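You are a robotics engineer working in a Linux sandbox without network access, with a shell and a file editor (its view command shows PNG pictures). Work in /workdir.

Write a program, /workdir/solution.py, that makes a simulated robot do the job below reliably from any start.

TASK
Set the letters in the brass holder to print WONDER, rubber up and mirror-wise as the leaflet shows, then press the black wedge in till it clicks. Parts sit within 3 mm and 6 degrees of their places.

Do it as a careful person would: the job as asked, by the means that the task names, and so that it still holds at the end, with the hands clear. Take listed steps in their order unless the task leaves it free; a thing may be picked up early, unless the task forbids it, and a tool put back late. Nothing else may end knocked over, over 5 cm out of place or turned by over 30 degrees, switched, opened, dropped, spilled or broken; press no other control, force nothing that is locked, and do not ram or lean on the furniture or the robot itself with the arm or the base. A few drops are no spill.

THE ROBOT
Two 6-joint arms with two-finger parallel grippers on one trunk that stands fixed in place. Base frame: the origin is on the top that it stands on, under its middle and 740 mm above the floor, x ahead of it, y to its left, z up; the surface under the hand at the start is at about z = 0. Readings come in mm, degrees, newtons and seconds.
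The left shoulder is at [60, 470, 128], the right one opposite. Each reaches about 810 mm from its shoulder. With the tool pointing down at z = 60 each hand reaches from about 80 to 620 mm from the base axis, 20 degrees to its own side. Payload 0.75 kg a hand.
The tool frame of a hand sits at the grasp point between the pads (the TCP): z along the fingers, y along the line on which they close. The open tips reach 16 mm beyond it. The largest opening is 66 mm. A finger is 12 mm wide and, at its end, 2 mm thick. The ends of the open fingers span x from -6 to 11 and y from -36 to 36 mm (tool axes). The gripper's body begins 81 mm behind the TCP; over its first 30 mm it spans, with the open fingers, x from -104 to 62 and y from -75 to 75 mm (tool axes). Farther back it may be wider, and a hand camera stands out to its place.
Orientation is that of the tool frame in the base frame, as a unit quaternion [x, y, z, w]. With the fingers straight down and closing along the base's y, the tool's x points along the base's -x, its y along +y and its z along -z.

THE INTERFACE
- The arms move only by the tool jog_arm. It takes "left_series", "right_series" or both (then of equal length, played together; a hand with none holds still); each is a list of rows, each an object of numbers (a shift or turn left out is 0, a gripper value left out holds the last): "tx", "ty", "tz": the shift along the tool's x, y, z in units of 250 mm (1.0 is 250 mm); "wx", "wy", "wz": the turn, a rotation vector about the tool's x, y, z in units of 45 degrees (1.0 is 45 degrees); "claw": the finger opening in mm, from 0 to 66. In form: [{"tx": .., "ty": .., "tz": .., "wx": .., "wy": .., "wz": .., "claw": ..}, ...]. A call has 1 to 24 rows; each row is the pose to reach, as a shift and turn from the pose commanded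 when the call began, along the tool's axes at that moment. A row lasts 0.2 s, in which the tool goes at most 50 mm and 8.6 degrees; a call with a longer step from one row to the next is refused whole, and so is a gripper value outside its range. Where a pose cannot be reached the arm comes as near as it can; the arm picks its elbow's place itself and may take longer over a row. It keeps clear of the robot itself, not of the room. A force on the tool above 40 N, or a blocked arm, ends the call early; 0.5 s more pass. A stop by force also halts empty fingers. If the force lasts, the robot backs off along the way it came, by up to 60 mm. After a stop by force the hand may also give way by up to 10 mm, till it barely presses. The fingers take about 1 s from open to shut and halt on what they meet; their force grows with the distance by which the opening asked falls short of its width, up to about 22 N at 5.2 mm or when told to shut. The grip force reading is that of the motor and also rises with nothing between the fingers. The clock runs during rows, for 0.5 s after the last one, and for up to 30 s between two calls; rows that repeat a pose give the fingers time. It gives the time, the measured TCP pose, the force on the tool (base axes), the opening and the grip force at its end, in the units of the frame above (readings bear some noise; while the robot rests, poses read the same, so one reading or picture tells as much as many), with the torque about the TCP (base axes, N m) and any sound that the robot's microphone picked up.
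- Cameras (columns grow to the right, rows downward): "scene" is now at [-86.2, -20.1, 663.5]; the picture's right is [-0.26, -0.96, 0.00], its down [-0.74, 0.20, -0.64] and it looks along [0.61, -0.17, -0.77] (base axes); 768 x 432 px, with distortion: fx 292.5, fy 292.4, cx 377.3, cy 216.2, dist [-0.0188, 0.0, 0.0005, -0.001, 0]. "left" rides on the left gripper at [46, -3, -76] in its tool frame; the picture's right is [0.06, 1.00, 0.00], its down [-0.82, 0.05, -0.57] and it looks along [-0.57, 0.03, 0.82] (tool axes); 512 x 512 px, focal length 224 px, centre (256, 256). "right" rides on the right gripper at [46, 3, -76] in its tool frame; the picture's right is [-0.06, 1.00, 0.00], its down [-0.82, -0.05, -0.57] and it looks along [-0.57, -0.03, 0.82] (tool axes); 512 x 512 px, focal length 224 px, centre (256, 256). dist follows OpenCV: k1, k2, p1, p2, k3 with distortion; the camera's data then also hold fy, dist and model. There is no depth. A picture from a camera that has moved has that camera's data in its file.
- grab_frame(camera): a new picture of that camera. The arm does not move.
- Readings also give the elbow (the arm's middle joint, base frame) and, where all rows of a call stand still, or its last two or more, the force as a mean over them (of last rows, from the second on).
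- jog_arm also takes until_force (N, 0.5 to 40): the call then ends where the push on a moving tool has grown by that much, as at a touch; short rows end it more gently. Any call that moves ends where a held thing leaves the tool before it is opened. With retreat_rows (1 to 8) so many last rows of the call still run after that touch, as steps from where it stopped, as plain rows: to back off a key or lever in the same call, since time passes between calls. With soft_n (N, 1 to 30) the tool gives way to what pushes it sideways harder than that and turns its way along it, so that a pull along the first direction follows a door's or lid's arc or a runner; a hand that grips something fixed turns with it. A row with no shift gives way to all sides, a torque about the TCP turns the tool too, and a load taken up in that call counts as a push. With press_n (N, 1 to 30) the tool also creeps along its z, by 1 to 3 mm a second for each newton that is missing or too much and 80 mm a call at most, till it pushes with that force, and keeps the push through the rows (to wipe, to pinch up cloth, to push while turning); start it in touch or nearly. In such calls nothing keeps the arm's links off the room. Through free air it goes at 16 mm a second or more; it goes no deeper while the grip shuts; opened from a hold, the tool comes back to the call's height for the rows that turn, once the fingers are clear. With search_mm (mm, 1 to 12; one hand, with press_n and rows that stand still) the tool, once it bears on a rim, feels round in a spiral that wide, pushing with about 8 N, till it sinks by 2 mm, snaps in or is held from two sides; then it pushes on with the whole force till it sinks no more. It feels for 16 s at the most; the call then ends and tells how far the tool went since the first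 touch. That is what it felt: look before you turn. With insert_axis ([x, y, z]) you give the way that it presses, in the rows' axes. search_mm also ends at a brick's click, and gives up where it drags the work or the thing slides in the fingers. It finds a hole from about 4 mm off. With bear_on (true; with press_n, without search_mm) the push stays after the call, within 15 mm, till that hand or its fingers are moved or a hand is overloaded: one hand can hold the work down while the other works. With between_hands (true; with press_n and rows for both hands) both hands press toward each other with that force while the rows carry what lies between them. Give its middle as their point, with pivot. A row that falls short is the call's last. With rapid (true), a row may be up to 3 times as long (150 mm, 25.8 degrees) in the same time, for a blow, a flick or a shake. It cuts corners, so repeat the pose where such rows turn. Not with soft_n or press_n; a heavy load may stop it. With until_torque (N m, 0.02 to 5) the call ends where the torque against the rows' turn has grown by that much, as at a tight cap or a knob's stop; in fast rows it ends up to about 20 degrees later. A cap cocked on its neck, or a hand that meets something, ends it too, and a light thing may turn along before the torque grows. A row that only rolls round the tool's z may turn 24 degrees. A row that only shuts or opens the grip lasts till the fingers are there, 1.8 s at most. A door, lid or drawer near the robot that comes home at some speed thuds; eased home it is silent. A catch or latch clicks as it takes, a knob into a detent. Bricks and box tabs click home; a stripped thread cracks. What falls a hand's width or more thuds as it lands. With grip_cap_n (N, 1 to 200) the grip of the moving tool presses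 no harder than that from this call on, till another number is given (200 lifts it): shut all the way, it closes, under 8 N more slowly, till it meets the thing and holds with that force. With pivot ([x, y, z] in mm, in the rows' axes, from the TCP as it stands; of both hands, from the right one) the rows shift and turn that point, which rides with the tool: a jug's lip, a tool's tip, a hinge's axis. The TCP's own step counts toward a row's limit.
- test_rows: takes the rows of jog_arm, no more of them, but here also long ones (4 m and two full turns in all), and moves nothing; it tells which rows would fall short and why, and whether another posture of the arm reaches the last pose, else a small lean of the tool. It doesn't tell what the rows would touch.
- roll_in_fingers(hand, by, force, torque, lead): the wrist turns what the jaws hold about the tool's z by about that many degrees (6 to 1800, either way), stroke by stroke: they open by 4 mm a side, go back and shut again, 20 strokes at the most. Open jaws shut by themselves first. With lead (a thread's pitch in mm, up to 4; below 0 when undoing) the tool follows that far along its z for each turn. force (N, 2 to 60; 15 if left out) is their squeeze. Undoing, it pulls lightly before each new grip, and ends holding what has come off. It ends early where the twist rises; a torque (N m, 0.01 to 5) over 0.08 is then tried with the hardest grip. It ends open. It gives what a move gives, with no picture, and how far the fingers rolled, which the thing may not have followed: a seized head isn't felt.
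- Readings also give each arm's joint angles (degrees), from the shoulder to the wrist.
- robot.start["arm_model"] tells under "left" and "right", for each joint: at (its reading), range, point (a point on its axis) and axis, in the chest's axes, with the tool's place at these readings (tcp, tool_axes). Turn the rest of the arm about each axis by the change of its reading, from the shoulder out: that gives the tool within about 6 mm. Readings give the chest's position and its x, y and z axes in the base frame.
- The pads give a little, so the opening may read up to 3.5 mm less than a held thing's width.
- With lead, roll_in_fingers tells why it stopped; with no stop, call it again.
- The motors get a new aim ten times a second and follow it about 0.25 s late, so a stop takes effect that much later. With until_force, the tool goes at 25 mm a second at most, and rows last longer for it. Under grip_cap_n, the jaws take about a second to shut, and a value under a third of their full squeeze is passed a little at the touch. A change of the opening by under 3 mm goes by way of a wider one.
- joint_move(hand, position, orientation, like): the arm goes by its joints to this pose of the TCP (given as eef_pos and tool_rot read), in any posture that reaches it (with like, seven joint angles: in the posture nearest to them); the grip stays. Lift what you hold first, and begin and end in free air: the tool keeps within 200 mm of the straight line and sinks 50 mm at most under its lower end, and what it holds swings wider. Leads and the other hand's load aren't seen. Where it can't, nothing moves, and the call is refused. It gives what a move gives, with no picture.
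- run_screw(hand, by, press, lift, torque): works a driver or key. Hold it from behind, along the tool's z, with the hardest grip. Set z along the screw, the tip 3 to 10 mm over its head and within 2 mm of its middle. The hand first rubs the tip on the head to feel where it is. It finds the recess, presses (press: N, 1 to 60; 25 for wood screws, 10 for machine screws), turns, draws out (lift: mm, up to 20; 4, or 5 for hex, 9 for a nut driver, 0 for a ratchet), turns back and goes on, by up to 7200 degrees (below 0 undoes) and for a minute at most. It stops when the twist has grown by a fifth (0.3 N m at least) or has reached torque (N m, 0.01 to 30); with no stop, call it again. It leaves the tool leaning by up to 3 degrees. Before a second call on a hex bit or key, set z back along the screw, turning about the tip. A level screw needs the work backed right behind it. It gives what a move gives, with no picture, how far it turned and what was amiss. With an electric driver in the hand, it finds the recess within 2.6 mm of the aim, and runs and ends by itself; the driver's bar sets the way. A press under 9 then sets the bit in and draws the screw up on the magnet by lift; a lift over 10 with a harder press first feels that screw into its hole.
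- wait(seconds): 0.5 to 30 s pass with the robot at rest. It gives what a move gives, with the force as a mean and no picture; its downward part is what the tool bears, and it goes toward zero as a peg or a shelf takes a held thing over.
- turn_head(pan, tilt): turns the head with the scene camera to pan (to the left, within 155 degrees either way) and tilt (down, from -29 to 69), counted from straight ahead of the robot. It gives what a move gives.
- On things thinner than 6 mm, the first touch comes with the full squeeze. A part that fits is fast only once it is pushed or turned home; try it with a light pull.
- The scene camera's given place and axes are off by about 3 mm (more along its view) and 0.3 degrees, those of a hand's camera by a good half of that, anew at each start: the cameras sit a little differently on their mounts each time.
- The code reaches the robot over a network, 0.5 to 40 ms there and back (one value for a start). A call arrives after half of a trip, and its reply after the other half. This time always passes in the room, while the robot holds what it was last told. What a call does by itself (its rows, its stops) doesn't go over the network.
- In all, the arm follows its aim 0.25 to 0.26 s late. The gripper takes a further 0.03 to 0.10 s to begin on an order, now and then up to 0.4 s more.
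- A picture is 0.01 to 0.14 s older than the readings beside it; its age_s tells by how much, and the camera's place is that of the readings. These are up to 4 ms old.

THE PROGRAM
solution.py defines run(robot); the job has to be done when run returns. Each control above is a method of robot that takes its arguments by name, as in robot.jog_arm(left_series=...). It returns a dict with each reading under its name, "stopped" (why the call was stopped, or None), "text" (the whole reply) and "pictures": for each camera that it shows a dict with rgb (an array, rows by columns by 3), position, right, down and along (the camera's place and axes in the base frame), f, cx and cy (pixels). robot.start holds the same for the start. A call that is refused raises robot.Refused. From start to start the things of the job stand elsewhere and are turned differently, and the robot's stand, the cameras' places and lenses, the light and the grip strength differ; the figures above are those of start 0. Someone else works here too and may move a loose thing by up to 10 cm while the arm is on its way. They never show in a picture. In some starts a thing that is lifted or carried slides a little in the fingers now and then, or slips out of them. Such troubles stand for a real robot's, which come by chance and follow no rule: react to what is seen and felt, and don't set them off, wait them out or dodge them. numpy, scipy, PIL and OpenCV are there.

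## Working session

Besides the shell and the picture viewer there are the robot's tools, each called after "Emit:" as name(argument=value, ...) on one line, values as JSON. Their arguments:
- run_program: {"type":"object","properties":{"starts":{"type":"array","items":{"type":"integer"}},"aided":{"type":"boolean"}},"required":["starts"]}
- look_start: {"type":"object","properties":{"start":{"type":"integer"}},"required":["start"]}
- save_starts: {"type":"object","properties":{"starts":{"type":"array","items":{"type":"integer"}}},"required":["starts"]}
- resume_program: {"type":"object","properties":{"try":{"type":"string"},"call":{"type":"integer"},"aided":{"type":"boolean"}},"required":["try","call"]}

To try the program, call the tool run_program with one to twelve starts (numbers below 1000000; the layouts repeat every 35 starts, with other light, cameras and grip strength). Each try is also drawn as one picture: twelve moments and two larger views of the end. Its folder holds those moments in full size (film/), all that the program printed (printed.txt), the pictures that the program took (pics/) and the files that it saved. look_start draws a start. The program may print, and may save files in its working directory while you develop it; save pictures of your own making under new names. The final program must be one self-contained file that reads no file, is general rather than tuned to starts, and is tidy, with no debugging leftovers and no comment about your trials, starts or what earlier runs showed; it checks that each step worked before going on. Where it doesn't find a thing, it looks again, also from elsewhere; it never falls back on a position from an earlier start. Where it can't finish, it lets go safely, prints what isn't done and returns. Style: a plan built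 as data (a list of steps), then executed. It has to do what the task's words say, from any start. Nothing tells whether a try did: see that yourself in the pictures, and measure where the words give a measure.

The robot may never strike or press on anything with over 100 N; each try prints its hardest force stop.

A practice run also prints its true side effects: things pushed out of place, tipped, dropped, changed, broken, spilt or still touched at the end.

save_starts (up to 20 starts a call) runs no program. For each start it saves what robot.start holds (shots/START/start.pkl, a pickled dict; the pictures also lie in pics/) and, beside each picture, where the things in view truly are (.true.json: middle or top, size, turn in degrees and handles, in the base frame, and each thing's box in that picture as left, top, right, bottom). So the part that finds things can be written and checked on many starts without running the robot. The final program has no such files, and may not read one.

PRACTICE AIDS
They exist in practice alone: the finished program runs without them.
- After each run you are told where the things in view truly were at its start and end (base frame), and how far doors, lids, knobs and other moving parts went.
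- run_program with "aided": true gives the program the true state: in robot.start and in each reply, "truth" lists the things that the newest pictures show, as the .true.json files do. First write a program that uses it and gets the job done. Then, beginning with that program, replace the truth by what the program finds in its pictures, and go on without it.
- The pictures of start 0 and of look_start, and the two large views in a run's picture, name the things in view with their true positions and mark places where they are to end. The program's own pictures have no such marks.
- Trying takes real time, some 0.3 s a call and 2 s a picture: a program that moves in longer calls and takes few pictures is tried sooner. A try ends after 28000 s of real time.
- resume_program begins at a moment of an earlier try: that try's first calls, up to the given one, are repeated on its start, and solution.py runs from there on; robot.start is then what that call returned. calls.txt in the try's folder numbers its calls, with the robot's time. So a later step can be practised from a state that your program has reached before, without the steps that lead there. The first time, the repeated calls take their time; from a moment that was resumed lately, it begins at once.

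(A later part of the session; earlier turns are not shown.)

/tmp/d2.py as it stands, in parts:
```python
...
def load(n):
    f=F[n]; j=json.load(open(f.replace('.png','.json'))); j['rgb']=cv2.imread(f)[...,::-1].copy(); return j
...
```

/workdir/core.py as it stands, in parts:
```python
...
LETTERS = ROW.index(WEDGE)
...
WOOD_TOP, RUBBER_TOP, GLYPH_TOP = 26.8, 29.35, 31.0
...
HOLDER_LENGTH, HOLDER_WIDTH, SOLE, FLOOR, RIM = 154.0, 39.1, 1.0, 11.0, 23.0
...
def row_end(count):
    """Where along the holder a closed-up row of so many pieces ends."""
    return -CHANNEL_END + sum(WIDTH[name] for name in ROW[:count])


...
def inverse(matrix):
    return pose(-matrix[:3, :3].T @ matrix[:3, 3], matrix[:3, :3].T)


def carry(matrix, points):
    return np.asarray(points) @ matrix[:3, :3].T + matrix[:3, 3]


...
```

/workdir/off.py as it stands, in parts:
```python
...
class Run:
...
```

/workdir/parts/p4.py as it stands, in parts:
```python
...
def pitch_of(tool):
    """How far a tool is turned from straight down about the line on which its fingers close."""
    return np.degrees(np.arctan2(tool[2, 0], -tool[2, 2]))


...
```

View /workdir/my/m1.png

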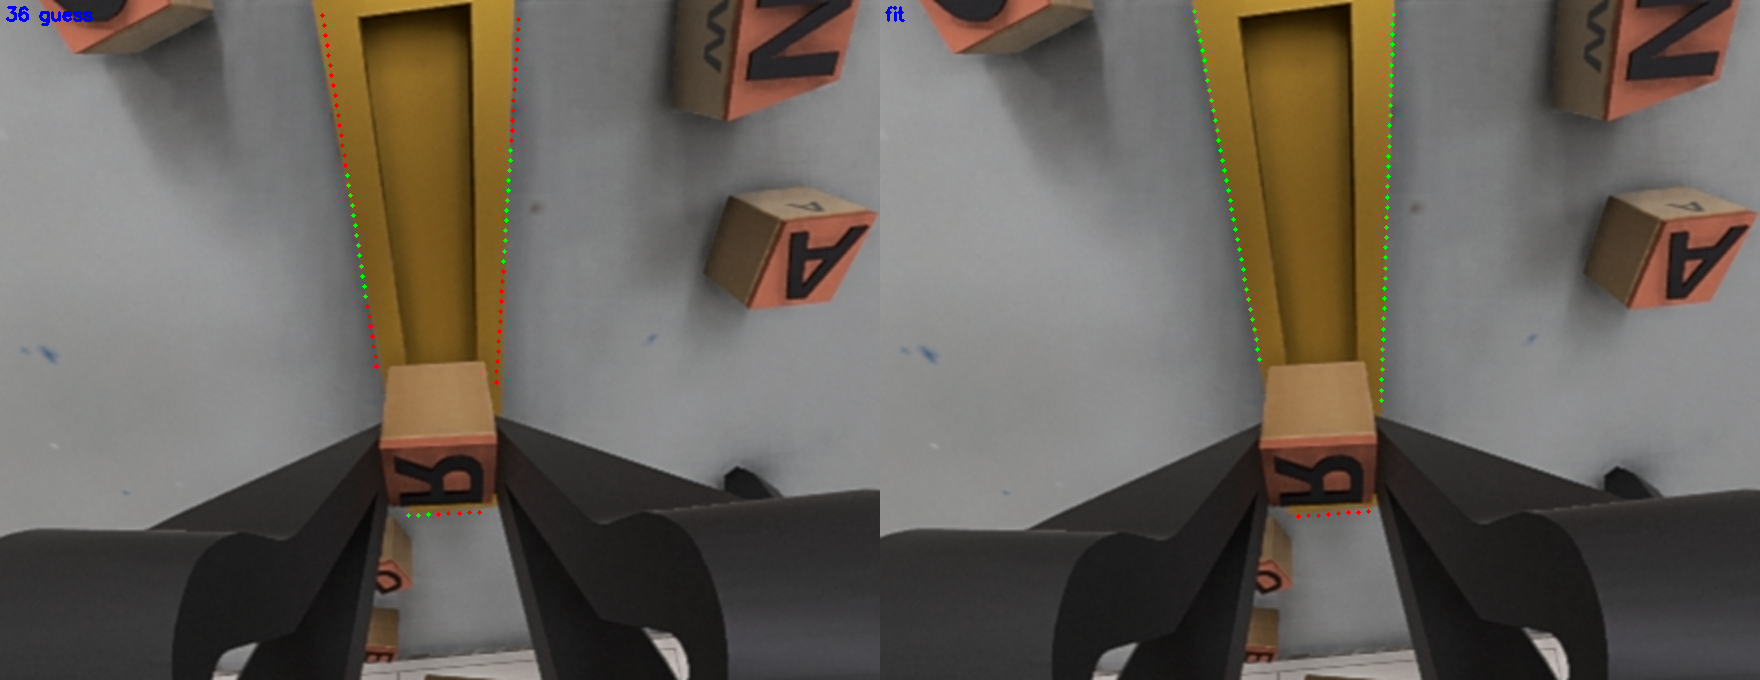

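```bash
cd /workdir && cat parts/p3.py parts/p4.py
```

```text
# ---------------------------------------------------------------------------------------- the arm

NEARLY = np.array([0.12, 0.7, 0.2, 0, 0, 0])


class Arm:
    """One arm.  Poses given to it are true ones; it allows for its joints' offsets and friction."""

    def __init__(self, robot, hand, sounds):
        self.robot, self.hand, self.sounds, self.reply = robot, hand, sounds, robot.start
        self.command = self.reading()
        self.mount = inverse(self.reading()) @ camera_pose(robot.start["pictures"][hand])
        self.mount_error = np.eye(4)
        self.offsets, self.doubt = np.zeros(6), np.eye(6) * 3.0 ** 2
        self.bias = np.zeros(6)
        self.adrift = True       # whether the robot's last command is known only roughly

    def value(self, name):
        return self.reply[f"{self.hand}_{name}"]

    def reading(self):
        return pose(self.value("eef_pos"), Rotation.from_quat(self.value("tool_rot")).as_matrix())

    def axes(self, tool):
        return forward(self.hand, joints_for(self.hand, tool)).axes

    def to_true(self, tool, sign=1):
        return pose(tool[:3, 3], spin(sign * self.offsets @ self.axes(tool)) @ tool[:3, :3])

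    def to_read(self, tool):
        near = self.to_true(tool, -1)
        return pose(tool[:3, 3], spin(-self.offsets @ self.axes(near)) @ tool[:3, :3])

    def tool(self):
        return self.to_true(self.reading())

    def learn(self, view, error, spread):
        """Refine the joints' offsets from the turn by which a view is off, and right the view."""
        axes = self.axes(view.reading).T
        self.doubt += np.eye(6) * 0.15 ** 2
        gain = self.doubt @ axes.T @ np.linalg.inv(axes @ self.doubt @ axes.T + spread)
        self.offsets = self.offsets + gain @ error
        self.doubt -= gain @ axes @ self.doubt
        before = view.tool
        self.place(view)
        return view.tool @ inverse(before)

    def tilt_doubt(self):
        axes = self.axes(self.reading()).T[:2]
        return max(0.5, np.sqrt(np.trace(axes @ self.doubt @ axes.T) / 2))

    def place(self, view):
        view.tool = self.to_true(view.reading)
        view.camera = view.tool @ self.mount_error @ self.mount

    def look(self):
        picture = self.robot.grab_frame(camera=self.hand)["pictures"][self.hand]
        view = View(picture, np.eye(4))
        view.reading = camera_pose(picture) @ inverse(self.mount)
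        self.place(view)
        view.hide_fingers(view.tool, self.value("grip_width"))
        return view

    def calibrate(self):
        """Find from the fingers' outline where the camera sits on the hand."""
        view, fingers = self.look(), Fingers(self.value("grip_width"))
        view.blind[:] = 0
        fits = [view.fit(fingers, view.tool @ shift(z=z), (0.05, 0.05, 0.05, 3, 3, 4),
                         (14, 10, 6, 6, 4, 3, 2, 2)) for z in (0, -3, 3)]
        fit = max(fits, key=lambda fit: fit.share)
        if fit.share > 0.7:
            self.mount_error = inverse(fit.pose) @ view.tool @ self.mount_error
        return fit.share > 0.7

    def rows(self, commands, claw=None):
        """The arguments that give commanded poses to the robot, one to a row."""
        rows = []
        for change in inverse(self.command) @ commands:
            numbers = np.r_[change[:3, 3] / 250, spin_of(change) / 45]
            rows.append(dict(zip(("tx", "ty", "tz", "wx", "wy", "wz"), map(float, numbers))))
            if claw is not None:
                rows[-1]["claw"] = float(claw)
        return {f"{self.hand}_series": rows}

    def can_take(self, tool, margin=5):
        """Whether the robot lets the hand come this close to the arm's own foot or to the trunk."""
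        for foot, radius in ((SHOULDER[self.hand], 190), (np.zeros(3), 90)):
            inward = (foot - carry(tool, [(0, 0, 0), (0, 0, -110)]))[:, :2]
            distance = np.linalg.norm(inward, axis=1)
            if distance.min() < radius:
                closer = shift(*margin * inward[0] / distance[0]) @ self.to_read(tool)
                return "no clear posture" not in self.robot.test_rows(**self.rows([closer]))["text"]
        return True

    def send(self, commands, claw=None, step=40):
        """Go through commanded poses in rows of at most this step; tells whether all were met."""
        stops = []
        for a, b in zip([self.command, *commands], commands):
            count = 1 + int(max(np.linalg.norm((b - a)[:3, 3]) / step, angle_between(a, b) / 7.6))
            stops += [between(a, b, (i + 1) / count) for i in range(count)]
        for batch in np.array_split(stops, -(-len(stops) // 22)):
            self.reply = self.robot.jog_arm(**self.rows(batch, claw))
            self.command = batch[-1]
            self.sounds.append(str(self.reply.get("heard") or ""))
            if self.reply["stopped"]:
                self.command, self.adrift = self.reading(), True
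                raise Trouble(self.reply["stopped"])
            if "out of reach" in self.reply["text"]:
                self.command, self.adrift = self.lead(self.joints(), 0), True
                return False
        return True

    def grip(self, opening):
        self.send([self.command] * 2, opening)

    def aim(self, goal, now):
        """The joint angles for a goal; a heavy joint that is nearly there stays where it is."""
        goal, free = self.to_read(goal), np.ones(6, bool)
        wanted, weight = joints_for(self.hand, goal), np.array([1, 1, 1, 0.7, 0.7, 2.0])
        for group in ([1], [0, 2]):
            free[group] = abs(wanted - now)[group] > NEARLY[group]
            wanted[~free] = now[~free]
            chain = forward(self.hand, wanted)
            levers = np.radians(np.cross(chain.axes, chain.tool[:3, 3] - chain.points))
            miss = np.r_[goal[:3, 3] - chain.tool[:3, 3], spin_of(goal @ inverse(chain.tool))]
            wanted[free] += np.linalg.lstsq((np.c_[levers, chain.axes][free] * weight).T,
                                            miss * weight, rcond=None)[0]
        return wanted, np.sign(wanted - now) * (abs(wanted - now) > 0.1)

    def lead(self, joints, ways):
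        """The command that takes the joints to these angles against their friction."""
        points = forward(self.hand, joints).points - SHOULDER[self.hand]
        elbow, wrist = points[[2, 4]] @ spin((0, 0, joints[0]))[:, 0]
        load = (0.8 * elbow + 1.5 * wrist) / 1000
        sag = np.array([0, -1.22 * load, -0.42, 0, 0, 0])
        friction = np.array([0.14, 1.02 * load, 0.43, 0.18, 0.15, 0.22])
        return forward(self.hand, joints + sag + ways * friction + self.bias).tool

    def joints(self):
        return joints_for(self.hand, self.reading())

    def glide(self, goal, *before):
        """Go to a goal through free air, and note how far the joints stay behind."""
        wanted, ways = self.aim(goal, self.joints())
        commands = [self.lead(*self.aim(tool, self.joints())) for tool in before]
        commands += [self.lead(wanted, ways)] * 2 + [self.lead(wanted, 0)]
        if self.send(commands, step=12):
            self.bias += 0.5 * np.clip(wanted - self.joints(), -0.6, 0.6) * (1, 0, 1, 1, 1, 1)

    def settle(self, goal, within, tries):
        """Glide to a goal again and again till the tool is there; gives the distance left."""
        for _ in range(tries):
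            off = inverse(goal) @ self.tool()
            if max(np.linalg.norm(off[:3, 3]), *abs(spin_of(off)) / (1.2, 1.2, 0.6)) < within:
                break
            self.glide(goal)
        return np.linalg.norm((goal - self.tool())[:3, 3])

    def push(self, *goals):
        """Go slowly through goals that may lie beyond what the tool meets."""
        commands, now = [], self.joints()
        for goal in goals:
            now, ways = self.aim(goal, now)
            commands.append(self.lead(now, ways))
        self.send(commands, step=2)

    def follow(self, tools, claw=None):
        """Sweep through poses that lie close together."""
        self.bias[:] = 0
        commands = [self.lead(joints_for(self.hand, self.to_read(tool)), 0) for tool in tools]
        if not self.send(commands, claw):
            raise Trouble(f"the {self.hand} arm falls short")
        if self.adrift:
            self.reply = self.robot.joint_move(
                hand=self.hand, position=self.command[:3, 3].tolist(),
                orientation=Rotation.from_matrix(self.command[:3, :3]).as_quat().tolist(),
                like=self.value("joint angles"))
            self.adrift = False
# --------------------------------------------------------------------------------------- the room

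BODY = np.array([[[-30, -75, -112], [30, 75, -81]], [[-106, -23, -135], [-30, 23, -81]],
                 [[30, -10, -90], [62, 10, -66]], [[-32, -32, -220], [32, 32, -112]]], float)
BODY += np.array([[-8], [8]])                    # boxes round the hand, with a margin
FIXED = np.array([(10, 0, z, 28) for z in range(0, 480, 30)]        # balls round the head's post
                 + [(*shoulder[:2], z, 62) for shoulder in SHOULDER.values() for z in (40, 110)]
                 + [(*shoulder[:2] + 82 * spin((0, 0, angle))[:2, 0], 3, 18)
                    for shoulder in SHOULDER.values() for angle in range(0, 360, 15)])
RIM_BALLS = np.array([(x, y, RIM - 5, 5) for x in range(-72, 73, 6) for y in (-15, 15)]
                     + [(x, y, RIM - 5, 5) for x in (-72, 72) for y in (-8, 0, 8)], float)
RASTER = np.array([(x, y, 16) for x in (90, 200, 310, 420) for y in range(-520, 200, 130)
                   if x > 200 or y > -300]       # where to search: a grid, and round the arm's foot
                  + [SHOULDER["right"] + spin((0, 0, angle)) @ (145, 0, -112)
                     for angle in (-35, 5, 45, 85)])
LEAFLET_LEAN, LONGEST_SPAN = np.radians(36), 594.0
FINGERTIP = np.array([3.0, 0.0, 17.0])
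FINGER_EDGES = np.array([[-6.2, 0.0, 4.0], [10.7, 0.0, 4.0]])       # level with the letters' tops
RESTS = (np.eye(4), turn(y=90), turn(x=90), turn(x=180))             # upright, then tumbled
NEAR_HOLDER = np.array([(x, y, z) for x in range(-104, 105, 2) for y in range(-50, 51, 2)
                        for z in ((30, 51) if abs(x) < 80 and abs(y) < 22 else (10,))])
SET_BALLS = np.array(list(itertools.product((-1, 1), (-6, 6), (17, GLYPH_TOP - 5))))
GRASPS = sorted((abs(pitch) / 12 + abs(along) / 2 + abs(skew) * 0.6, pitch, along, skew)
                for pitch in (0, 12, -12, 24, -24, 34, -36, -48)
                for along in (0, 4, -4) for skew in (0, 15, -15, 30, -30))
TRAVEL_HEIGHT, LOOK_HEIGHT, LAST_LOOK = 100.0, 75.0, 26.0    # the last two: over a grasp
WIDE = 56.0                                      # the opening that goes round a piece in any pose
DETOUR = 5.0                                     # the cost of putting a piece down on the way
Setting = namedtuple("Setting", "cost facing entry end")     # entry and end: along the holder


def finger_boxes(opening):
    one = np.array([[[-4, 0, 6], [10, 5, 18]], [[-7, 0, -6], [13, 12, 6]],
                    [[-15, 0, -30], [16, 24, -6]], [[-20, 0, -81], [20, 40, -30]]], float)
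    one[..., 1] += opening / 2
    return np.concatenate([one, np.sort(one * (1, -1, 1), axis=1)])


def to_wrist(hand, tool):
    return tool[:3, 3] - HAND_LENGTH * tool[:3, 2] - SHOULDER[hand]


def within_reach(hand, tool):
    """A pose drawn in toward the shoulder as far as the arm needs it."""
    wrist = to_wrist(hand, tool)
    part = np.sqrt((LONGEST_SPAN - 4) ** 2 - wrist[2] ** 2) / np.hypot(*wrist[:2])
    return shift(*wrist[:2] * min(part - 1, 0)) @ tool


def raised(hand, tool, height):
    """A pose higher up: back along the tool, but plumb among the things where the arm has room."""
    cramped = apart(tool, pose(SHOULDER[hand])) < 160
    plumb = 0 if cramped else np.clip(60 - tool[2, 3], 0, height)
    return shift(z=plumb) @ tool @ shift(z=(height - plumb) / tool[2, 2])


def lifted(hand, tool, height):
    return within_reach(hand, raised(hand, tool, height))


def to_polar(hand, tool):
    """A pose as bearing and distance from the shoulder, height, heading and lean."""
    x, y, z = tool[:3, 3] - SHOULDER[hand]
    joints = joints_for(hand, tool)
    heading = np.degrees(np.arctan2(-tool[0, 1], tool[1, 1]))
    heading = joints[0] - joints[5] + wrap(heading - joints[0] + joints[5])
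    lean = spin_of(inverse(turn(z=heading) @ DOWN) @ tool)
    return np.r_[np.degrees(np.arctan2(y, x)), np.hypot(x, y), z, heading, lean]


def sweep(hand, stops):
    """The poses of a sweep round the shoulder through polar stops."""
    tools = []
    for a, b in zip(stops, stops[1:]):
        length = np.linalg.norm((np.radians(b[0] - a[0]) * max(a[1], b[1]), *(b - a)[1:3]))
        count = 1 + int(max(length / 30, np.linalg.norm((b - a)[3:]) / 7))
        for bearing, distance, z, heading, *lean in np.linspace(a, b, count + 1)[1:]:
            position = SHOULDER[hand] + spin((0, 0, bearing)) @ (distance, 0, z)
            tools.append(pose(position) @ turn(z=heading) @ DOWN @ turn(*lean))
    return tools


def sweeps(hand, start, goal):
    """Ways from one pose to another: the direct one, then ways over the open middle."""
    ends = to_polar(hand, start), to_polar(hand, goal)
    yield sweep(hand, ends)
    for z, turning in itertools.product((5, 100), (0, 1)):
        hubs = []
        for bearing, _, _, heading, *_ in ends:
            inward = np.clip(bearing, *sorted(-SIDE[hand] * np.array([20, 60])))
            hubs.append(np.r_[inward, 330, z, heading + turning * (inward - bearing), 0, 0, 0])
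        yield sweep(hand, (ends[0], *hubs, ends[1]))


def pitch_of(tool):
    """How far a tool is turned from straight down about the line on which its fingers close."""
    return np.degrees(np.arctan2(tool[2, 0], -tool[2, 2]))


def grasp_width(name, hold):
    return np.ptp(SHAPES[name].corners @ hold[:3, 1])


def holds(name, piece):
    """The ways to take a piece from above, as (effort, the tool's pose in the piece's frame)."""
    corners = carry(piece, SHAPES[name].corners)
    x, y, _ = carry(piece, SHAPES[name].middle)
    z = corners[:, 2].min() + np.clip(np.ptp(corners[:, 2]) - 6, 11, 22)
    for effort, pitch, along, skew in GRASPS:
        for axis, side in itertools.product(np.argsort(abs(piece[2, :3]))[:2], (90, -90)):
            heading = np.degrees(np.arctan2(piece[1, axis], piece[0, axis])) + side + skew
            tip = upright(x, y, heading, z) @ shift(x=along) @ turn(y=pitch) @ DOWN @ shift(z=6)
            yield effort, inverse(piece) @ tip @ pose(-FINGERTIP)


def gripped(name, hold, opening):
    """A hold after the fingers have centred the piece and, if they have shut so far, squared it."""
    middle, piece = SHAPES[name].middle, inverse(hold)
    square = turned(piece, righting(piece, axis=1), middle)
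    if opening < grasp_width(name, inverse(square)) + 0.5:
        piece = square
    return inverse(shift(y=-carry(piece, middle)[1]) @ piece)


class Room:
    """What is known of the things on the table."""
< truncated lines 305-462 >
...d), view.cluttered()
        for letter in self.row:
            view.cover(row, carry(self.seat(letter), SHAPES[letter].corners))
            view.cover(tops, carry(self.seat(letter), TOPS[letter].corners), 0)
        for other, place in self.pieces.items():
            view.cover(known, carry(place, SHAPES[other].corners))
        scale = view.focal[0] / np.linalg.norm((view.camera - self.holder)[:3, 3])
        stroke = np.ones((1 + 2 * int(3 * scale),) * 2)
        if name == WEDGE:
            black = (view.grey < BLACK + 15) & (view.warmth < 0.15)
            odd = cv2.morphologyEx(np.uint8(black), cv2.MORPH_OPEN, stroke)
        else:
            warm = (view.warmth > 0.3) & (view.redness > 0.05) & (view.yellowness < BRASS)
            wood = cv2.morphologyEx(np.uint8(warm & (view.redness < 0.2)), cv2.MORPH_OPEN, stroke)
            odd = cv2.morphologyEx(np.uint8(warm), cv2.MORPH_CLOSE, stroke)
            odd = odd * np.where(row > tops * wood, 0.3, 1)
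        odd = cv2.GaussianBlur(np.float32(odd * (known == 0)), (0, 0), 6 * scale)
        (x, y, z), end = NEAR_HOLDER.T, row_end(len(self.row)) + self.slack
        in_row = (self.slack - CHANNEL_END < x) & (x < end) & (abs(y) < DEPTH / 2 + 2)
        possible = np.where(z > FLOOR + GLYPH_TOP, x < end + 6, ~in_row)
        return possible * view.sample(odd, carry(self.holder, NEAR_HOLDER))

    def note(self, name, place):
        point = carry(place, SHAPES[name].middle)
        rotation = turn(*righting(place)) @ pose(rotation=place[:3, :3])
        self.pieces[name] = SHAPES[name].resting(rotation, *point[:2])

    def spots_beyond(self, point, distance):
        return [spot for spot in self.spots if np.hypot(*(spot - point)[:2]) > distance]

    def strangers(self):
        """The spots at which no known piece stands."""
        return [spot for spot in self.spots if not self.in_holder(spot, 6) and all(
            np.hypot(*(spot - self.middle(name))[:2]) > 26 for name in self.pieces)]

    def lose(self, name):
        """Count a piece among the unknown things again; it may have tumbled."""
        if name in self.pieces:
            point = self.middle(name)
            self.forget(name)
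            self.spots.append(point)
        self.touched.add(name)

    def forget(self, name):
        self.spots = self.spots_beyond(self.middle(name), 20)
        del self.pieces[name]

    def balls(self, without=None, holder=True):
        """Balls (x, y, z, radius) round all that stands about."""
        balls = [FIXED] + [[(*spot, 16)] for spot in self.strangers()]
        balls += [[(*self.middle(name), 16)] for name in self.pieces if name != without]
        if holder and self.holder is not None:
            balls.append(np.c_[carry(self.holder, RIM_BALLS[:, :3]), RIM_BALLS[:, 3]])
            for name in self.row:
                centres = carry(self.seat(name), SET_BALLS * (WIDTH[name] / 2 - 5, 1, 1))
                balls.append(np.c_[centres, np.full(len(centres), 5)])
        return np.vstack(balls)

    def clearance(self, hand, tool, opening, balls):
        """How many mm a pose is from touching something or from the arm's limits."""
        joints = joints_for(hand, tool)
        limits = (LONGEST_SPAN - np.linalg.norm(to_wrist(hand, tool)), joints[4] - 14,
                  3 * np.min((joints - JOINT_RANGE[0], JOINT_RANGE[1] - joints)) - 24)
        crook = SHOULDER[hand][1] + 300 * np.prod(np.sin(np.radians(joints[:2])))
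        boxes = np.concatenate([BODY, finger_boxes(opening)])
        local = carry(inverse(tool), balls[:, :3])[:, None]
        outside = np.maximum(np.maximum(boxes[:, 0] - local, local - boxes[:, 1]), 0)
        loose = (np.linalg.norm(outside, axis=-1) - balls[:, 3:]).min()
        corners = carry(tool, boxes[:, np.indices((2, 2, 2)).reshape(3, 8).T, range(3)])
        _, y, z = corners.reshape(-1, 3).T
        behind = carry(inverse(self.leaflet), corners)[..., 0].ravel()
        leaflet = z * np.sin(LEAFLET_LEAN) - behind * np.cos(LEAFLET_LEAN)
        other_job = np.minimum(np.maximum(235 - y, z - 60), np.maximum(275 - y, z - 145))
        return min(*limits, crook - self.wall - 42, loose, z.min(), y.min() - self.wall - 4,
                   leaflet.min(), other_job.min())

    def strain(self, hand, tools, opening, balls, leeway=4):
        """What it costs to bring the tool to these poses; infinite where it does not fit."""
        least = np.inf
        for tool in tools:
            least = min(least, self.clearance(hand, tool, opening, balls))
            if least < -leeway:
                return np.inf
        if not all(self.arms[hand].can_take(tool, min(5, 10 - leeway)) for tool in tools):
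            return np.inf
        return max(0, 12 - least) / 8 + max(0, -least) * 2 + 0.5 * (hand == "left")

    def ways(self, hand, goal, opening):
        """The ways to a goal that touch nothing, as (how much roomier they could be, poses)."""
        start, above = (lifted(hand, tool, max(0, TRAVEL_HEIGHT - tool[2, 3]))
                        for tool in (self.arms[hand].tool(), goal))
        balls = self.balls()
        enough = min(12, *(self.clearance(hand, tool, opening, balls) for tool in (start, above)))
        for tools in sweeps(hand, start, above):
            least = min(self.clearance(hand, tool, opening, balls) for tool in tools)
            if least > min(enough, 0) - 12:
                yield enough - least, [start, *tools, goal]

    def route(self, hand, goal, opening):
        """The poses of the first way to a goal that is roomy, or else of the roomiest."""
        ways = []
        for lack, tools in self.ways(hand, goal, opening):
            ways.append((lack + 100 * (not all(map(self.arms[hand].can_take, tools[1:-1]))), tools))
            if ways[-1][0] < 2:
                break
        if not ways:
            raise Trouble(f"the {hand} arm has no clear way")
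        return min(ways, key=lambda way: way[0])[1]

    def viewpoint(self, arm, point, distance, headings=range(0, 360, 30), suits=None):
        """A hand and a pose from which its camera has a point in the clear part of its picture.

        suits, if given, tells which directions from the point to the camera will do.
        """
        balls, options, least, best = self.balls(), [], np.inf, None
        for hand, heading, pitch, aside in itertools.product(SIDE, headings, (0, 18, -18, -34),
                                                             (0, 60, -60)):
            tool = (pose(point) @ turn(z=heading) @ turn(y=pitch) @ DOWN
                    @ shift(0.09 * distance - 46, aside, 76 - distance))
            rolling = abs(joints_for(hand, tool)[5] - arm.joints()[5]) / 150
            effort = abs(pitch) / 12 + abs(aside) / 40 + (rolling if hand == arm.hand else 3)
            if not suits or suits(direction(point, tool @ self.arms[hand].mount)):
                options.append((effort, hand, tool))
        for effort, hand, tool in sorted(options, key=lambda option: option[0]):
            cost = effort + (self.strain(hand, [tool], 60, balls) if effort < least else 0)
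            if cost < least and any(self.ways(hand, tool, 60)):
                least, best = cost, (hand, tool)
        return best

    def table_strain(self, hand, name, piece, hold, leeway=4):
        tools = [piece @ hold, *(lifted(hand, piece @ hold, z) for z in (LAST_LOOK, LOOK_HEIGHT))]
        return self.strain(hand, tools, grasp_width(name, hold) + 13, self.balls(name), leeway)

    def setting(self, hand, name, hold, leeway=0):
        """The best way to set a piece that is held so, if there is one.

        Where the plain end is hard to get at, the row stays short of it until later pieces push it.
        """
        if (abs(hold[1, 1]) < 0.99 or hold[2, 2] > -0.75
                or carry(hold, FINGERTIP)[2] < RIM - FLOOR + 1.5):
            return None
        balls, best = self.balls(without=name, holder=False), Setting(np.inf, None, 0, 0)
        most = min(most_slack(name), self.slack if self.row else np.inf)
        for slack, half in itertools.product(np.unique(np.minimum(range(0, 100, 15), most)),
                                             range(1 + (name in TWO_WAY))):
            end = slot(name) + slack
            entry = slot(name) + GAP + (self.slack if self.row else slack)
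            cost, facing = slack / 25, turn(z=180 * half)
            if name == WEDGE:                    # its fingers should pass beside the last letter
                entry = end = slot(name) + self.slack / 2
                cost += 2 * max(0, -4.5 - carry(facing @ hold, FINGER_EDGES)[:, 0].min())
            if cost < best.cost:
                tools = [self.holder @ shift(x, 0, FLOOR + z) @ facing @ hold
                         for x, z in ((end, 0), (entry, 0), (entry, 36))]
                tools.append(lifted(hand, tools[0], 55))
                stretch = max(np.linalg.norm(to_wrist(hand, tool)) for tool in tools[:2]) - 545
                cost += max(0, stretch) / 10 + self.strain(hand, tools, DEPTH + 10, balls, leeway)
                if cost < best.cost:
                    best = Setting(cost, facing, entry, end)
        return best if best.cost < np.inf else None

    def free_places(self, name):
        """Roomy places on the table, the handiest first."""
        balls = self.balls(without=name)
        places = np.array([(x, y, 16) for x in range(110, 450, 30) for y in range(-390, 160, 30)
                           if np.hypot(x - 60, abs(y) - 470) > 225])
        room = (np.linalg.norm(places[:, None] - balls[:, :3], axis=-1) - balls[:, 3]).min(1)
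        room = np.minimum(room, -carry(inverse(self.leaflet), places)[:, 0] - 30)
        cost = np.linalg.norm(places - (280, -100, 16), axis=1) - 4 * np.minimum(room, 65)
        return places[np.argsort(cost)][room[np.argsort(cost)] > 28]

    def best_setters(self, name):
        """The few hands and holds that take and set a piece most easily, as (cost, hand, hold)."""
        ways, least = [], np.inf
        for effort, hold in itertools.takewhile(lambda way: 2 * way[0] < least + 2.5,
                                                holds(name, np.eye(4))):
            for hand in SIDE:
                if setting := self.setting(hand, name, hold):
                    ways.append((2 * effort + setting.cost, hand, hold))
                    least = min(least, ways[-1][0])
        return sorted((way for way in ways if way[0] < least + 2.5), key=lambda way: way[0])

    def stopover(self, hand, name, hold, piece):
        """A pose on the table from which a piece that is held so is nearer to being set."""
        rests = [piece @ turn(*hold[:3, 1] * angle) for angle in (0, 90, -90)]
        rests = [pose(rotation=spin(righting(rest)) @ rest[:3, :3]) for rest in rests]
        rest = min(rests, key=lambda rest: lean_of(rest) + 1000 * (abs(pitch_of(rest @ hold)) > 64))
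        pitch = pitch_of(rest @ hold)            # what the wrist can't turn, the piece tips back
        rest = rest @ turn(*hold[:3, 1] * (np.clip(pitch, -52, 38) - pitch))
        z = max(0, 7 - carry(SHAPES[name].resting(rest, 0, 0) @ hold, FINGERTIP)[2])
        setters = self.best_setters(name) if lean_of(rest) < 45 else []
        opening, least, best = self.arms[hand].value("grip_width"), np.inf, None
        for x, y, _ in self.free_places(name):
            for yaw in range(0, 360, 30):
                goal = SHAPES[name].resting(turn(z=yaw) @ rest, x, y, z)
                if (cost := self.table_strain(hand, name, goal, hold)) < least:
                    flat = turned(goal, righting(goal), (0, 0, 0))
                    onward = (way[0] - setters[0][0] + self.table_strain(way[1], name, flat, way[2])
                              for way in setters)
                    cost += min(*onward, 4 * DETOUR) if setters else 0
                    above = lifted(hand, goal @ hold, 45)
                    if cost < least and any(self.ways(hand, above, opening)):
                        least, best = cost, goal
            if least < 1.6:
                break
        return best

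    def bad_luck(self, hand, tool):
        """What it costs to try a grasp that is much like those that have failed."""
        return 2 * DETOUR * sum(apart(tool, failed) < 20 and angle_between(tool, failed) < 19
                                for other, failed in self.failed if other == hand)

    def best_grab(self, name, point):
        """A hand, a stand-in for the piece's pose and a hold, to close on what is at a point."""
        balls, least, best = self.balls(), np.inf, None
        for higher, hand in itertools.product((0, 3), SIDE):
            piece = upright(*point[:2], yaw_of(self.holder), point[2] - 20 + higher)
            for effort, hold in itertools.takewhile(lambda way: way[0] < least, holds(name, piece)):
                tool = piece @ hold
                cost = effort + higher / 2 + self.bad_luck(hand, tool)
                if cost < least and all(self.clearance(hand, tool, opening, balls) > 2
                                        for opening in (14, 35)):
                    above = lifted(hand, tool, LOOK_HEIGHT)
                    cost += self.strain(hand, [tool, lifted(hand, tool, 20), above], WIDE, balls, 0)
                    if cost < least and any(self.ways(hand, above, WIDE)):
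                        least, best = cost, (hand, piece, hold)
        return best

    def best_pick(self, name, piece):
        """The cheapest hand and hold to pick a piece up with, and whether they can set it."""
        least, best, setters = np.inf, None, self.best_setters(name)
        detour = DETOUR * (1 + self.stopovers.count(name)) + (setters[0][0] if setters else 0)
        for effort, hold in itertools.takewhile(lambda way: way[0] < least, holds(name, piece)):
            for hand in SIDE:
                cost = effort + self.bad_luck(hand, piece @ hold)
                if cost < least:
                    cost += self.table_strain(hand, name, piece, hold)
                if cost < least:
                    onward = detour * (1 if lean_of(piece) < 45 else 2 - self.rights(piece, hold))
                    setting = lean_of(piece) < 45 and self.setting(hand, name, hold)
                    direct = bool(setting) and effort + setting.cost < onward
                    cost += effort + setting.cost if direct else onward
                    above = lifted(hand, piece @ hold, LOOK_HEIGHT)
                    if cost < least and any(self.ways(hand, above, grasp_width(name, hold) + 13)):
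                        least, best = cost, (hand, hold, direct)
        return best

    @staticmethod
    def rights(piece, hold):
        """Whether a quarter turn of the wrist brings a tumbled piece nearer to standing."""
        rests = (piece @ turn(*hold[:3, 1] * angle) for angle in (90, -90))
        return any(lean_of(rest) < lean_of(piece) - 45 and abs(pitch_of(rest @ hold)) < 57
                   for rest in rests)
```

```bash
cd /workdir && sed -n 125,290p parts/p4.py; cat harness.py
```

```text
class Room:
    """What is known of the things on the table."""

    def __init__(self, arms):
        self.arms = arms
        self.wall, self.leaflet = -590.0, upright(430, -200, 0)      # taken as near, till seen
        self.holder = None
        self.row = []            # the pieces that are set
        self.slack = 0.0         # how far they stand from the holder's plain end
        self.pieces = {}         # the poses of the loose ones that have been told apart
        self.touched = set()     # the pieces that may have tumbled
        self.stopovers = []      # the pieces that have been put down on the way
        self.failed = []         # the hands and tool poses that did not get at a piece
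        self.spots = []          # where something small has been seen
        self.shades = []         # a raster over the table, what the head sees worst coming first

    def on_table(self, points):
        """Whether points lie in the part of the table that belongs to this job."""
        x, y = points[..., 0], points[..., 1]
        behind_arm = (x < 150) & (y < -510)
        return ((carry(inverse(self.leaflet), points)[..., 0] < -4) & (np.hypot(x, y) > 56)
                & (x > -40) & (y > self.wall + 8) & (y < 235) & ~behind_arm)

    def in_holder(self, point, margin=0.0):
        if self.holder is None:
            return False
        x, y, _ = abs(carry(inverse(self.holder), point))
        return bool(x < HOLDER_LENGTH / 2 + margin and y < HOLDER_WIDTH / 2 + margin)

    def seat(self, name):
        return self.holder @ shift(slot(name) + self.slack, 0, FLOOR)

    def middle(self, name):
        return carry(self.pieces[name], SHAPES[name].middle)

    def map_bounds(self, view):
        """Find the dark foot of the side wall and the bright foot of the leaflet."""
        ys = np.arange(-700.0, -540.0)
        floor = np.stack(np.broadcast_arrays(np.arange(200.0, 460, 5)[:, None], ys, 0), -1)
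        profile = np.median(view.sample(view.grey, floor), 0)
        self.wall = ys[np.argmax(gaussian_filter1d(profile, 14) - gaussian_filter1d(profile, 3))]
        places = nudges(upright(0, -200, 0), range(360, 620, 3), [0], range(-12, 13))
        line = np.array([(x, y, 0, 1) for y in range(-150, 151, 10) for x in (-5, 5)])
        grey = view.sample(view.grey, np.einsum("nij,pj->npi", places[:, :3], line))
        step = np.minimum(grey[:, 1::2] - grey[:, ::2], 50).mean(1)
        self.leaflet = places[np.argmax(step - 0.05 * places[:, 0, 3])]

    def map_holder(self, view, table):
        """Find the holder, but not which way round it lies; tells whether it was found."""
        fits = []
        masks = [view.yellowness > BRASS] + [view.warmth > 0.3] * bool(self.row)
        for pixels in itertools.chain(*(view.blobs(table & mask, 80) for mask in masks)):
            (x, y), (a, b), yaw = cv2.minAreaRect(np.float32(view.drop(pixels, 15)[:, :2]))
            if max(a, b) > 65:
                places = nudges(upright(x, y, yaw + 90 * (b > a)), range(-52, 53, 4),
                                range(-9, 10, 3), range(-12, 13, 2))
                guess = view.best_outline(HOLDER, places)
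                fits.append(view.fit(HOLDER, guess, (0.1, 0.1, 4, 6, 6, 0.5), (3, 2, 2)))
        fit = max(fits, key=lambda fit: fit.count, default=None)
        if fit is None or fit.share < 0.4:
            return False
        if self.holder is None:
            self.holder = upright(*fit.pose[:2, 3], yaw_of(fit.pose))
        swing = wrap(yaw_of(fit.pose) - yaw_of(self.holder), 180)
        if apart(fit.pose, self.holder) > 12 or abs(swing) > 8:
            self.holder = upright(*fit.pose[:2, 3], yaw_of(self.holder) + swing)
        return True

    def survey(self, view):
        """Take stock from the head's picture; tells whether the holder is in it."""
        self.map_bounds(view)
        table = self.on_table(view.ground()) & (view.blind == 0)
        found = self.map_holder(view, table)
        for pixels in itertools.chain(*view.things(table & ~self.holder_mask(view), 12)):
            points = view.drop(pixels, 16)
            if np.ptp(points, axis=0).max() < 70:
                self.spots = self.spots_beyond(points.mean(0), 12) + [points.mean(0)]
        around = np.array(list(itertools.product(range(-60, 61, 10), range(-60, 61, 10), [0])))
        light = view.sample(view.grey, RASTER[:, None] + around).mean(1)
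        self.shades = list(filter(self.on_table, RASTER[np.argsort(light)]))
        return found

    def holder_mask(self, view):
        """The pixels that may show the holder and the row in it."""
        mask = np.zeros_like(view.blind)
        if self.holder is not None:
            margin = int(10 * view.focal[0] / np.linalg.norm((view.camera - self.holder)[:3, 3]))
            view.cover(mask, carry(self.holder, HOLDER.corners), margin)
            for name in self.row:
                view.cover(mask, carry(self.seat(name), SHAPES[name].corners), margin)
        return mask > 0

    def legibility(self, view, holder, blind):
        """How well the letters of the row read if the holder lies so; fair if none is in view."""
        matches = []
        for letter in self.row[:LETTERS]:
            seat = holder @ inverse(self.holder) @ self.seat(letter)
            if not view.hidden(view.project(carry(seat, TOPS[letter].corners)), blind).any():
                matches.append(view.reads(letter, seat))
        return np.mean(matches or 0.6)

    def read(self, view, tilt):
        """The loose stamps that stand in a hand's picture, as (letter, fit), the nearest first."""
        found = []
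        for top, a, b in view.rubber_tops():
            point = carry(top, (0, 0, RUBBER_TOP))
            if self.on_table(point) and not self.in_holder(point) and view.shows(point):
                found.append(view.read_stamp(top, a, b, tilt))
        return sorted((stamp for stamp in found if stamp and stamp[0] not in self.row),
                      key=lambda stamp: apart(stamp[1].pose, view.camera))

    def notice(self, view, tilt):
        """Note what a hand's picture shows, and strike out what has gone.

        Gives the patches of wood that are no standing stamp.
        """
        seen, known = {}, np.uint8(self.holder_mask(view))
        for letter, fit in self.read(view, tilt):
            seen[letter] = fit.pose
            view.cover(known, carry(fit.pose, SHAPES[letter].corners))
        warm, dark = view.things(self.on_table(view.ground()) & ((known | view.blind) == 0), 90)
        warm = [view.drop(pixels, 14).mean(0) for pixels in warm]
        spots = list(warm)
        wedge = self.spot_wedge(view, [view.drop(pixels, 16).mean(0) for pixels in dark], tilt)
        if wedge is not None:
            seen[WEDGE] = wedge
            spots.append(carry(wedge, SHAPES[WEDGE].middle))
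        self.spots = [spot for spot in self.spots if not view.shows(spot, 20)]
        self.spots += [spot for spot in spots if view.shows(spot, 20)]
        for name in list(self.pieces):
            point = self.middle(name)
            if view.shows(point, 20) and all(np.linalg.norm(point - spot) > 24 for spot in spots):
                self.forget(name)
        for name, place in seen.items():
            self.note(name, place)
        return warm

    def spot_wedge(self, view, spots, tilt):
        """The pose of the loose wedge where it was before, or at one of these dark spots."""
        known = WEDGE in self.pieces and view.shows(self.middle(WEDGE), 16)
        rests, least, fits = RESTS[:1], 0.7, []
        if WEDGE in self.touched:
            rests, least = RESTS, 0.6
            fits += [view.make_out(SHAPES[WEDGE], [self.pieces[WEDGE]], tilt, 0.7)] if known else []
        for spot in spots * (WEDGE not in self.row and not any(fits)):
            if view.shows(spot, 16):
                found = [view.make_out(SHAPES[WEDGE], lying(WEDGE, spot, [rest]), tilt, least)
                         for rest in rests]
                fits += found if any(found) else [
                    view.make_out(TOPS[WEDGE], lying(WEDGE, spot, rests[:1]), tilt, 0.8)]
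        if known and not any(fits):
            fits.append(view.make_out(TOPS[WEDGE], [self.pieces[WEDGE]], tilt, 0.55))
        core = 0.7 * SHAPES[WEDGE].corners + 0.3 * SHAPES[WEDGE].middle
        fits = [fit for fit in fits
                if fit and view.sample(view.warmth, carry(fit.pose, core)).mean() < 0.15]
        return max(fits, key=weight_of).pose if fits else None

    def traces(self, view, name):
        """For each point near the holder, how much of a stray piece a picture shows there."""
        row, tops, known = np.zeros_like(view.blind), np.zeros_like(view.blind), view.cluttered()
        for letter in self.row:
            view.cover(row, carry(self.seat(letter), SHAPES[letter].corners))
            view.cover(tops, carry(self.seat(letter), TOPS[letter].corners), 0)
        for other, place in self.pieces.items():
            view.cover(known, carry(place, SHAPES[other].corners))
        scale = view.focal[0] / np.linalg.norm((view.camera - self.holder)[:3, 3])


# ======================= DEV HARNESS =======================
import os, sys, pickle, time, traceback
np.set_printoptions(suppress=True, precision=1, linewidth=200)
NAMES={c:f'letter {c.lower()} stamp' for c in 'WONDERAS'}; NAMES['wedge']='locking wedge'; NAMES['holder']='brass letter holder'
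class Logged:
    def __init__(s,r): s.r=r; s.start=r.start; s.Refused=r.Refused; s.log=[]; s.n=0; s.last=r.start; s.truth={}; s.hook=None; s.take(r.start)
    def take(s,out):
        for t in out.get('truth') or []: s.truth[t['name']]=t
    def __getattr__(s,name):
        def f(**k):
            if s.hook: s.hook(name,k)
            out=getattr(s.r,name)(**k); s.n+=1
            if name=='grab_frame': say('  pic',max(os.listdir('pics'),key=lambda f:int(f.split('_')[0])) if os.path.isdir('pics') else '') if 0 else None
            if 'clock' in out: s.last=out
            if name=='grab_frame': s.take(out)
            if name!='test_rows' and 'short' in out['text']: say('SHORT',[l for l in out['text'].splitlines() if 'short' in l])
            if 'leant' in out['text']: say('LEANT',[l for l in out['text'].splitlines() if 'leant' in l])
            if out.get('heard'): say('HEARD',out['heard'],out.get('right_force'),out.get('left_force'))
            if out.get('stopped'): say('STOP',out['stopped'])
            s.log.append((s.n,name,k,{a:b for a,b in out.items() if a!='pictures'})); return out
        return f
R=None; OUT=None; DEPTHS=[0]
def say(*a): print('%3d %5.0f'%(R.n,R.last['clock']),' '*DEPTHS[0],*a,file=OUT,flush=True)
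def tpose(name):
    t=R.truth.get(NAMES[name]); return t and upright(*t['centre'][:2],t['yaw'],t['foot_top_z'][0])
def trel(name):
    h,p=tpose('holder'),tpose(name)
    if h is None or p is None: return ''
    return 'TRUE %s dxyz %s yaw %.0f tilt %s'%(name,carry(inverse(h),p[:3,3])-(slot(name),0,0),wrap(yaw_of(p)-yaw_of(h),180 if name in TWO_WAY else 360),R.truth[NAMES[name]]['tilt'])
def desc(m): return '%s %s'%(m[:3,3],spin_of(m))
def trace(cls,name,after=None,before=None):
    f=getattr(cls,name)
    def g(s,*a,**k):
        if before: say(name,before(s,*a,**k))
        DEPTHS[0]+=bool(before)
        try: r=f(s,*a,**k)
        except Trouble as t:
            if before: say('!!',name,t)
            raise
        finally: DEPTHS[0]-=bool(before)
        if after: say(name,'->',after(s,r,*a,**k))
        return r
    setattr(cls,name,g); return g
def pieces(j): return ' '.join('%s(%d,%d,%d%s)'%(n,p[0,3],p[1,3],yaw_of(p),',L%d'%lean_of(p) if lean_of(p)>5 else '') for n,p in j.room.pieces.items())+' strangers '+str([tuple(np.int32(s[:2]).tolist()) for s in j.room.strangers()])
def rel(j): 
    if not j.held: return desc(j.room.holder)
    m=inverse(j.room.holder)@j.arm.tool()@inverse(j.hold); return 'piece %s %s'%(m[:3,3]-(slot(j.held),0,0),spin_of(m))
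def install():
    trace(Job,'pick',before=lambda j,n:n,after=lambda j,r,n:'%s %s w %.1f direct %d hold %s'%(j.held,j.arm.hand,j.arm.value('grip_width'),j.direct,j.held and '%s pitch %.0f'%(j.hold[:3,3],pitch_of(j.hold))))
    trace(Job,'put_down',before=lambda j:j.held,after=lambda j,r:pieces(j))
    trace(Job,'insert',before=lambda j,s:'%s cost %.1f slack %.0f entry %.0f'%(j.held,s.cost,s.end-slot(j.held),s.entry-slot(j.held)))
    trace(Job,'survey',after=lambda j,r:pieces(j)+' H '+desc(j.room.holder))
    trace(Job,'study',after=lambda j,r:pieces(j)+' off '+str(j.arm.offsets))
    trace(Job,'sight_piece',after=lambda j,r,v,n,g:desc(r)+' true '+(desc(tpose(n)) if tpose(n) is not None else ''))
    trace(Job,'sight_holder',after=lambda j,r,*a:rel(j)+' '+(trel(j.held) if j.held else ''))
    trace(Job,'check_row',after=lambda j,r:'slack %.1f '%j.room.slack+trel(j.room.row[-1]))
    trace(Job,'recover',before=lambda j:'')
    f=View.fit
    def fit(s,shape,guess,spread,*a,**k):
        r=f(s,shape,guess,spread,*a,**k); c=sys._getframe(1).f_code.co_name
        if c in('sight_holder','sight_piece') and r.share<0.8 or c=='make_out' and r.share>0.6 and shape is not SHAPES[WEDGE]: say('  fit',c,'%.2f n%d a%d'%r[1:4],desc(inverse(guess)@r.pose))
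        return r
    View.fit=fit
    def recorded(name):
        f=getattr(Job,name)
        def g(s,v,*a,**k):
            r=s.room; REC.append((R.n,name,a,k,dict(camera=v.camera,tool=v.tool,held=s.held,hold=s.hold,holder=r.holder,row=list(r.row),slack=r.slack,tilt=s.arm.tilt_doubt())))
            return f(s,v,*a,**k)
        setattr(Job,name,g)
    for n in ('sight_hold','sight_holder','sight_piece'): recorded(n)
    sh=Job.sight_hold
    def sight_hold(s,v,**k):
        h=s.hold; ok=sh(s,v,**k); d=h@inverse(s.hold)
        if not ok: say('  HOLD UNSURE',k)
        if np.linalg.norm(d[:3,3])>1.5 or angle_between(h,s.hold)>2: say('  SLID',desc(d),k)
        return ok
    Job.sight_hold=sight_hold
    p=Arm.push
    def push(s,*goals):
        try: p(s,*goals)
        finally:
            j=JOB[0]; say('  push',rel(j) if j.held else (inverse(j.room.holder)@s.tool())[:3,3],'F',j.room.holder[:3,:3].T@s.value('force'),'w',s.value('grip_width'))
    Arm.push=push
    st=Arm.settle
    def settle(s,goal,within,tries):
        n=R.n; d=st(s,goal,within,tries)
        if d>within: say('  settle left %.1f of %.1f after %d'%(d,within,R.n-n))
        return d
    Arm.settle=settle
    ro=Room.route
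    def route(s,hand,goal,opening):
        t=ro(s,hand,goal,opening); b=s.balls(); c=[s.clearance(hand,x,opening,b) for x in t[:-1]]
        if min(c)<min(0,c[0],c[-1])-2: say('  TIGHT route %.0f ends %.0f %.0f'%(min(c),c[0],c[-1]))
        return t
    Room.route=route
    i=Job.__init__
    def init(s,r): i(s,r); JOB.append(s)
    Job.__init__=init
JOB=[]; REC=[]
_run=run
def run(robot):
    global R,OUT
    R=Logged(robot); OUT=open('res.txt','w'); install()
    if 'sabotage' in globals(): sabotage(R)
    t=time.process_time()
    try: _run(R)
    finally:
        pickle.dump((R.start,R.log),open('log.pkl','wb')); pickle.dump(REC,open('rec.pkl','wb'))
        print('calls',R.n,'clock',R.last['clock'],'cpu %.0f'%(time.process_time()-t))
def hrel(name):
    h,t=tpose('holder'),R.truth.get(NAMES[name])
    return '' if h is None or t is None else 'TRUE in holder %s tilt %s'%(carry(inverse(h),t['centre']),t['tilt'])
_install=install
def install():
    _install()
    trace(Job,'grab',before=lambda j,n,p:'%s at %s %s'%(n,carry(inverse(j.room.holder),p),hrel(n)))
    trace(Job,'take',after=lambda j,r,n,*a:'%s %s w %.1f'%(n,r,j.arm.value('grip_width')))
    trace(Job,'search_holder',before=lambda j,n:n,after=lambda j,r,n:hrel(n))
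    trace(Job,'view_wedge',after=lambda j,r:'lean %.0f %s %s'%(lean_of(j.room.pieces[WEDGE]),desc(j.room.pieces[WEDGE]),R.truth.get(NAMES[WEDGE]) and [R.truth[NAMES[WEDGE]][k] for k in ('centre','tilt','yaw')]))
    tr=Room.traces
    def traces(r,v,name):
        REC.append((R.n,'stray',(name,),{},dict(camera=v.camera,tool=v.tool,holder=r.holder,row=list(r.row),slack=r.slack,pieces=dict(r.pieces),tilt=1)))
        return tr(r,v,name)
    Room.traces=traces
```

```bash
cd /workdir && cat > h11.py <<'E'
# where in the picture the marks are, for each lookout picture
from q7 import *
import sys
for run in sys.argv[1:]:
  r=Run(run); rec=pickle.load(open(f'runs/{r.run}/rec.pkl','rb'))
  for n,name,a,k,st in rec:
    if name=='sight_holder' and st['held'] and a==(True,):
        cam=inverse(st['holder'])@st['camera']
        marks=[(x*HOLDER_LENGTH/2,0,RIM) for x in (-1,1)]
        marks+=[(row_end(c)+st['slack'],0,FLOOR+RUBBER_TOP) for c in {0,len(st['row'][:LETTERS])} if st['row']]
        _,down,along=carry(inverse(cam),marks).T
        print(r.run,n,st['held'],'cam',cam[:3,3],'tool',(inverse(st['holder'])@st['tool'])[:3,3],'pitch %.0f'%pitch_of(st['tool']),'ang',np.degrees(np.arctan2(down,along)))
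E
python3 h11.py 35.122 35.120 35.121 | cut -c1-200
```

```text
035_start122 36 R cam [-69.9  -0.1 156.3] tool [-7.3 -0.3 93.7] pitch -12 ang [-50.5   0.2]
035_start122 41 R cam [-67.4   1.3 158.9] tool [-5.1  1.4 96. ] pitch -12 ang [-51.2  -0.5]
035_start122 46 R cam [-68.8  -0.1 160. ] tool [-6.1  0.4 97.5] pitch -12 ang [-51.   -0.8]
035_start122 51 R cam [-69.   -1.1 159.2] tool [-6.4 -0.7 96.7] pitch -12 ang [-50.9  -0.6]
035_start122 56 R cam [-66.7   1.7 158. ] tool [-4.1  2.2 95.4] pitch -12 ang [-51.8  -0.7]
035_start122 61 R cam [-69.4   1.5 160.1] tool [-6.7  1.8 97.6] pitch -12 ang [-50.7  -0.7]
035_start122 66 R cam [-69.8   2.7 159. ] tool [-7.3  3.  96.2] pitch -12 ang [-50.3  -0.1]
035_start122 71 R cam [-68.1   3.3 159.9] tool [-5.3  3.7 97.4] pitch -12 ang [-51.2  -0.9]
035_start122 76 R cam [-69.9   1.5 159. ] tool [-7.3  1.8 96.4] pitch -12 ang [-50.4  -0.3]
035_start122 81 R cam [-68.6   0.2 158.6] tool [-6.   0.6 96. ] pitch -12 ang [-51.   -0.5]
035_start120 66 R cam [-68.7   8.9 165.4] tool [-114.2    3.1   90.1] pitch -0 ang [-31.9 -80.9]
035_start120 73 R cam [-63.4   9.5 169.1] tool [-108.2    3.    93.4] pitch 0 ang [-29.4 -78.5]
035_start120 126 E cam [-39.8   6.7 167.1] tool [-85.5   0.6  91.9] pitch -0 ang [-21.  -74.4 -23.4 -30.6]
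035_start120 178 D cam [-55.9  -3.6 169.4] tool [-12.8   0.6  92.6] pitch 2 ang [-41.6   8.7 -37.8 -24.1]
035_start120 207 N cam [ 39.6   8.8 139.2] tool [-33.5   3.3  90.2] pitch -25 ang [-15.2 -78.  -13.5 -30.5]
035_start120 264 O cam [ 63.2   5.9 166.2] tool [18.7  1.1 90.2] pitch 1 ang [  9.8 -40.   11.2  -8.8]
035_start120 292 W cam [ 55.7   7.4 152.7] tool [-5.1  1.9 89.1] pitch -13 ang [ -2.3 -57.1  -0.6 -32.1]
035_start120 371 wedge cam [ 15.5  -6.4 173.8] tool [24.3 -1.  86.3] pitch 25 ang [-41.4  12.2 -41.5   4.8]
035_start121 18 R cam [ 68.6  -2.3 169.2] tool [18.9  1.6 92.6] pitch -1 ang [  9.  -39.1]
035_start121 86 E cam [ 65.   -1.7 168.9] tool [16.8  2.4 91.4] pitch 0 ang [  9.4 -39.5  10.3   6.5]
035_start121 186 D cam [ 66.1  -1.4 170. ] tool [16.5  1.8 93.3] pitch -1 ang [  8.4 -40.    9.5   1.9]
035_start121 256 N cam [ 66.6  -1.3 170.7] tool [18.8  2.1 92.9] pitch 1 ang [  9.7 -38.5  10.6  -2.4]
035_start121 288 O cam [ 66.   -2.8 171.4] tool [17.6  1.  94. ] pitch 0 ang [  9.  -39.1  10.3  -9.1]
035_start121 312 W cam [ 68.9  -1.6 168.4] tool [19.1  1.4 91.8] pitch -1 ang [  9.1 -39.1  10.5 -16.9]
035_start121 338 wedge cam [ 41.9   3.5 169.1] tool [91.6  0.4 92.5] pitch -1 ang [-74.9 -22.3 -75.9 -31.8]
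```

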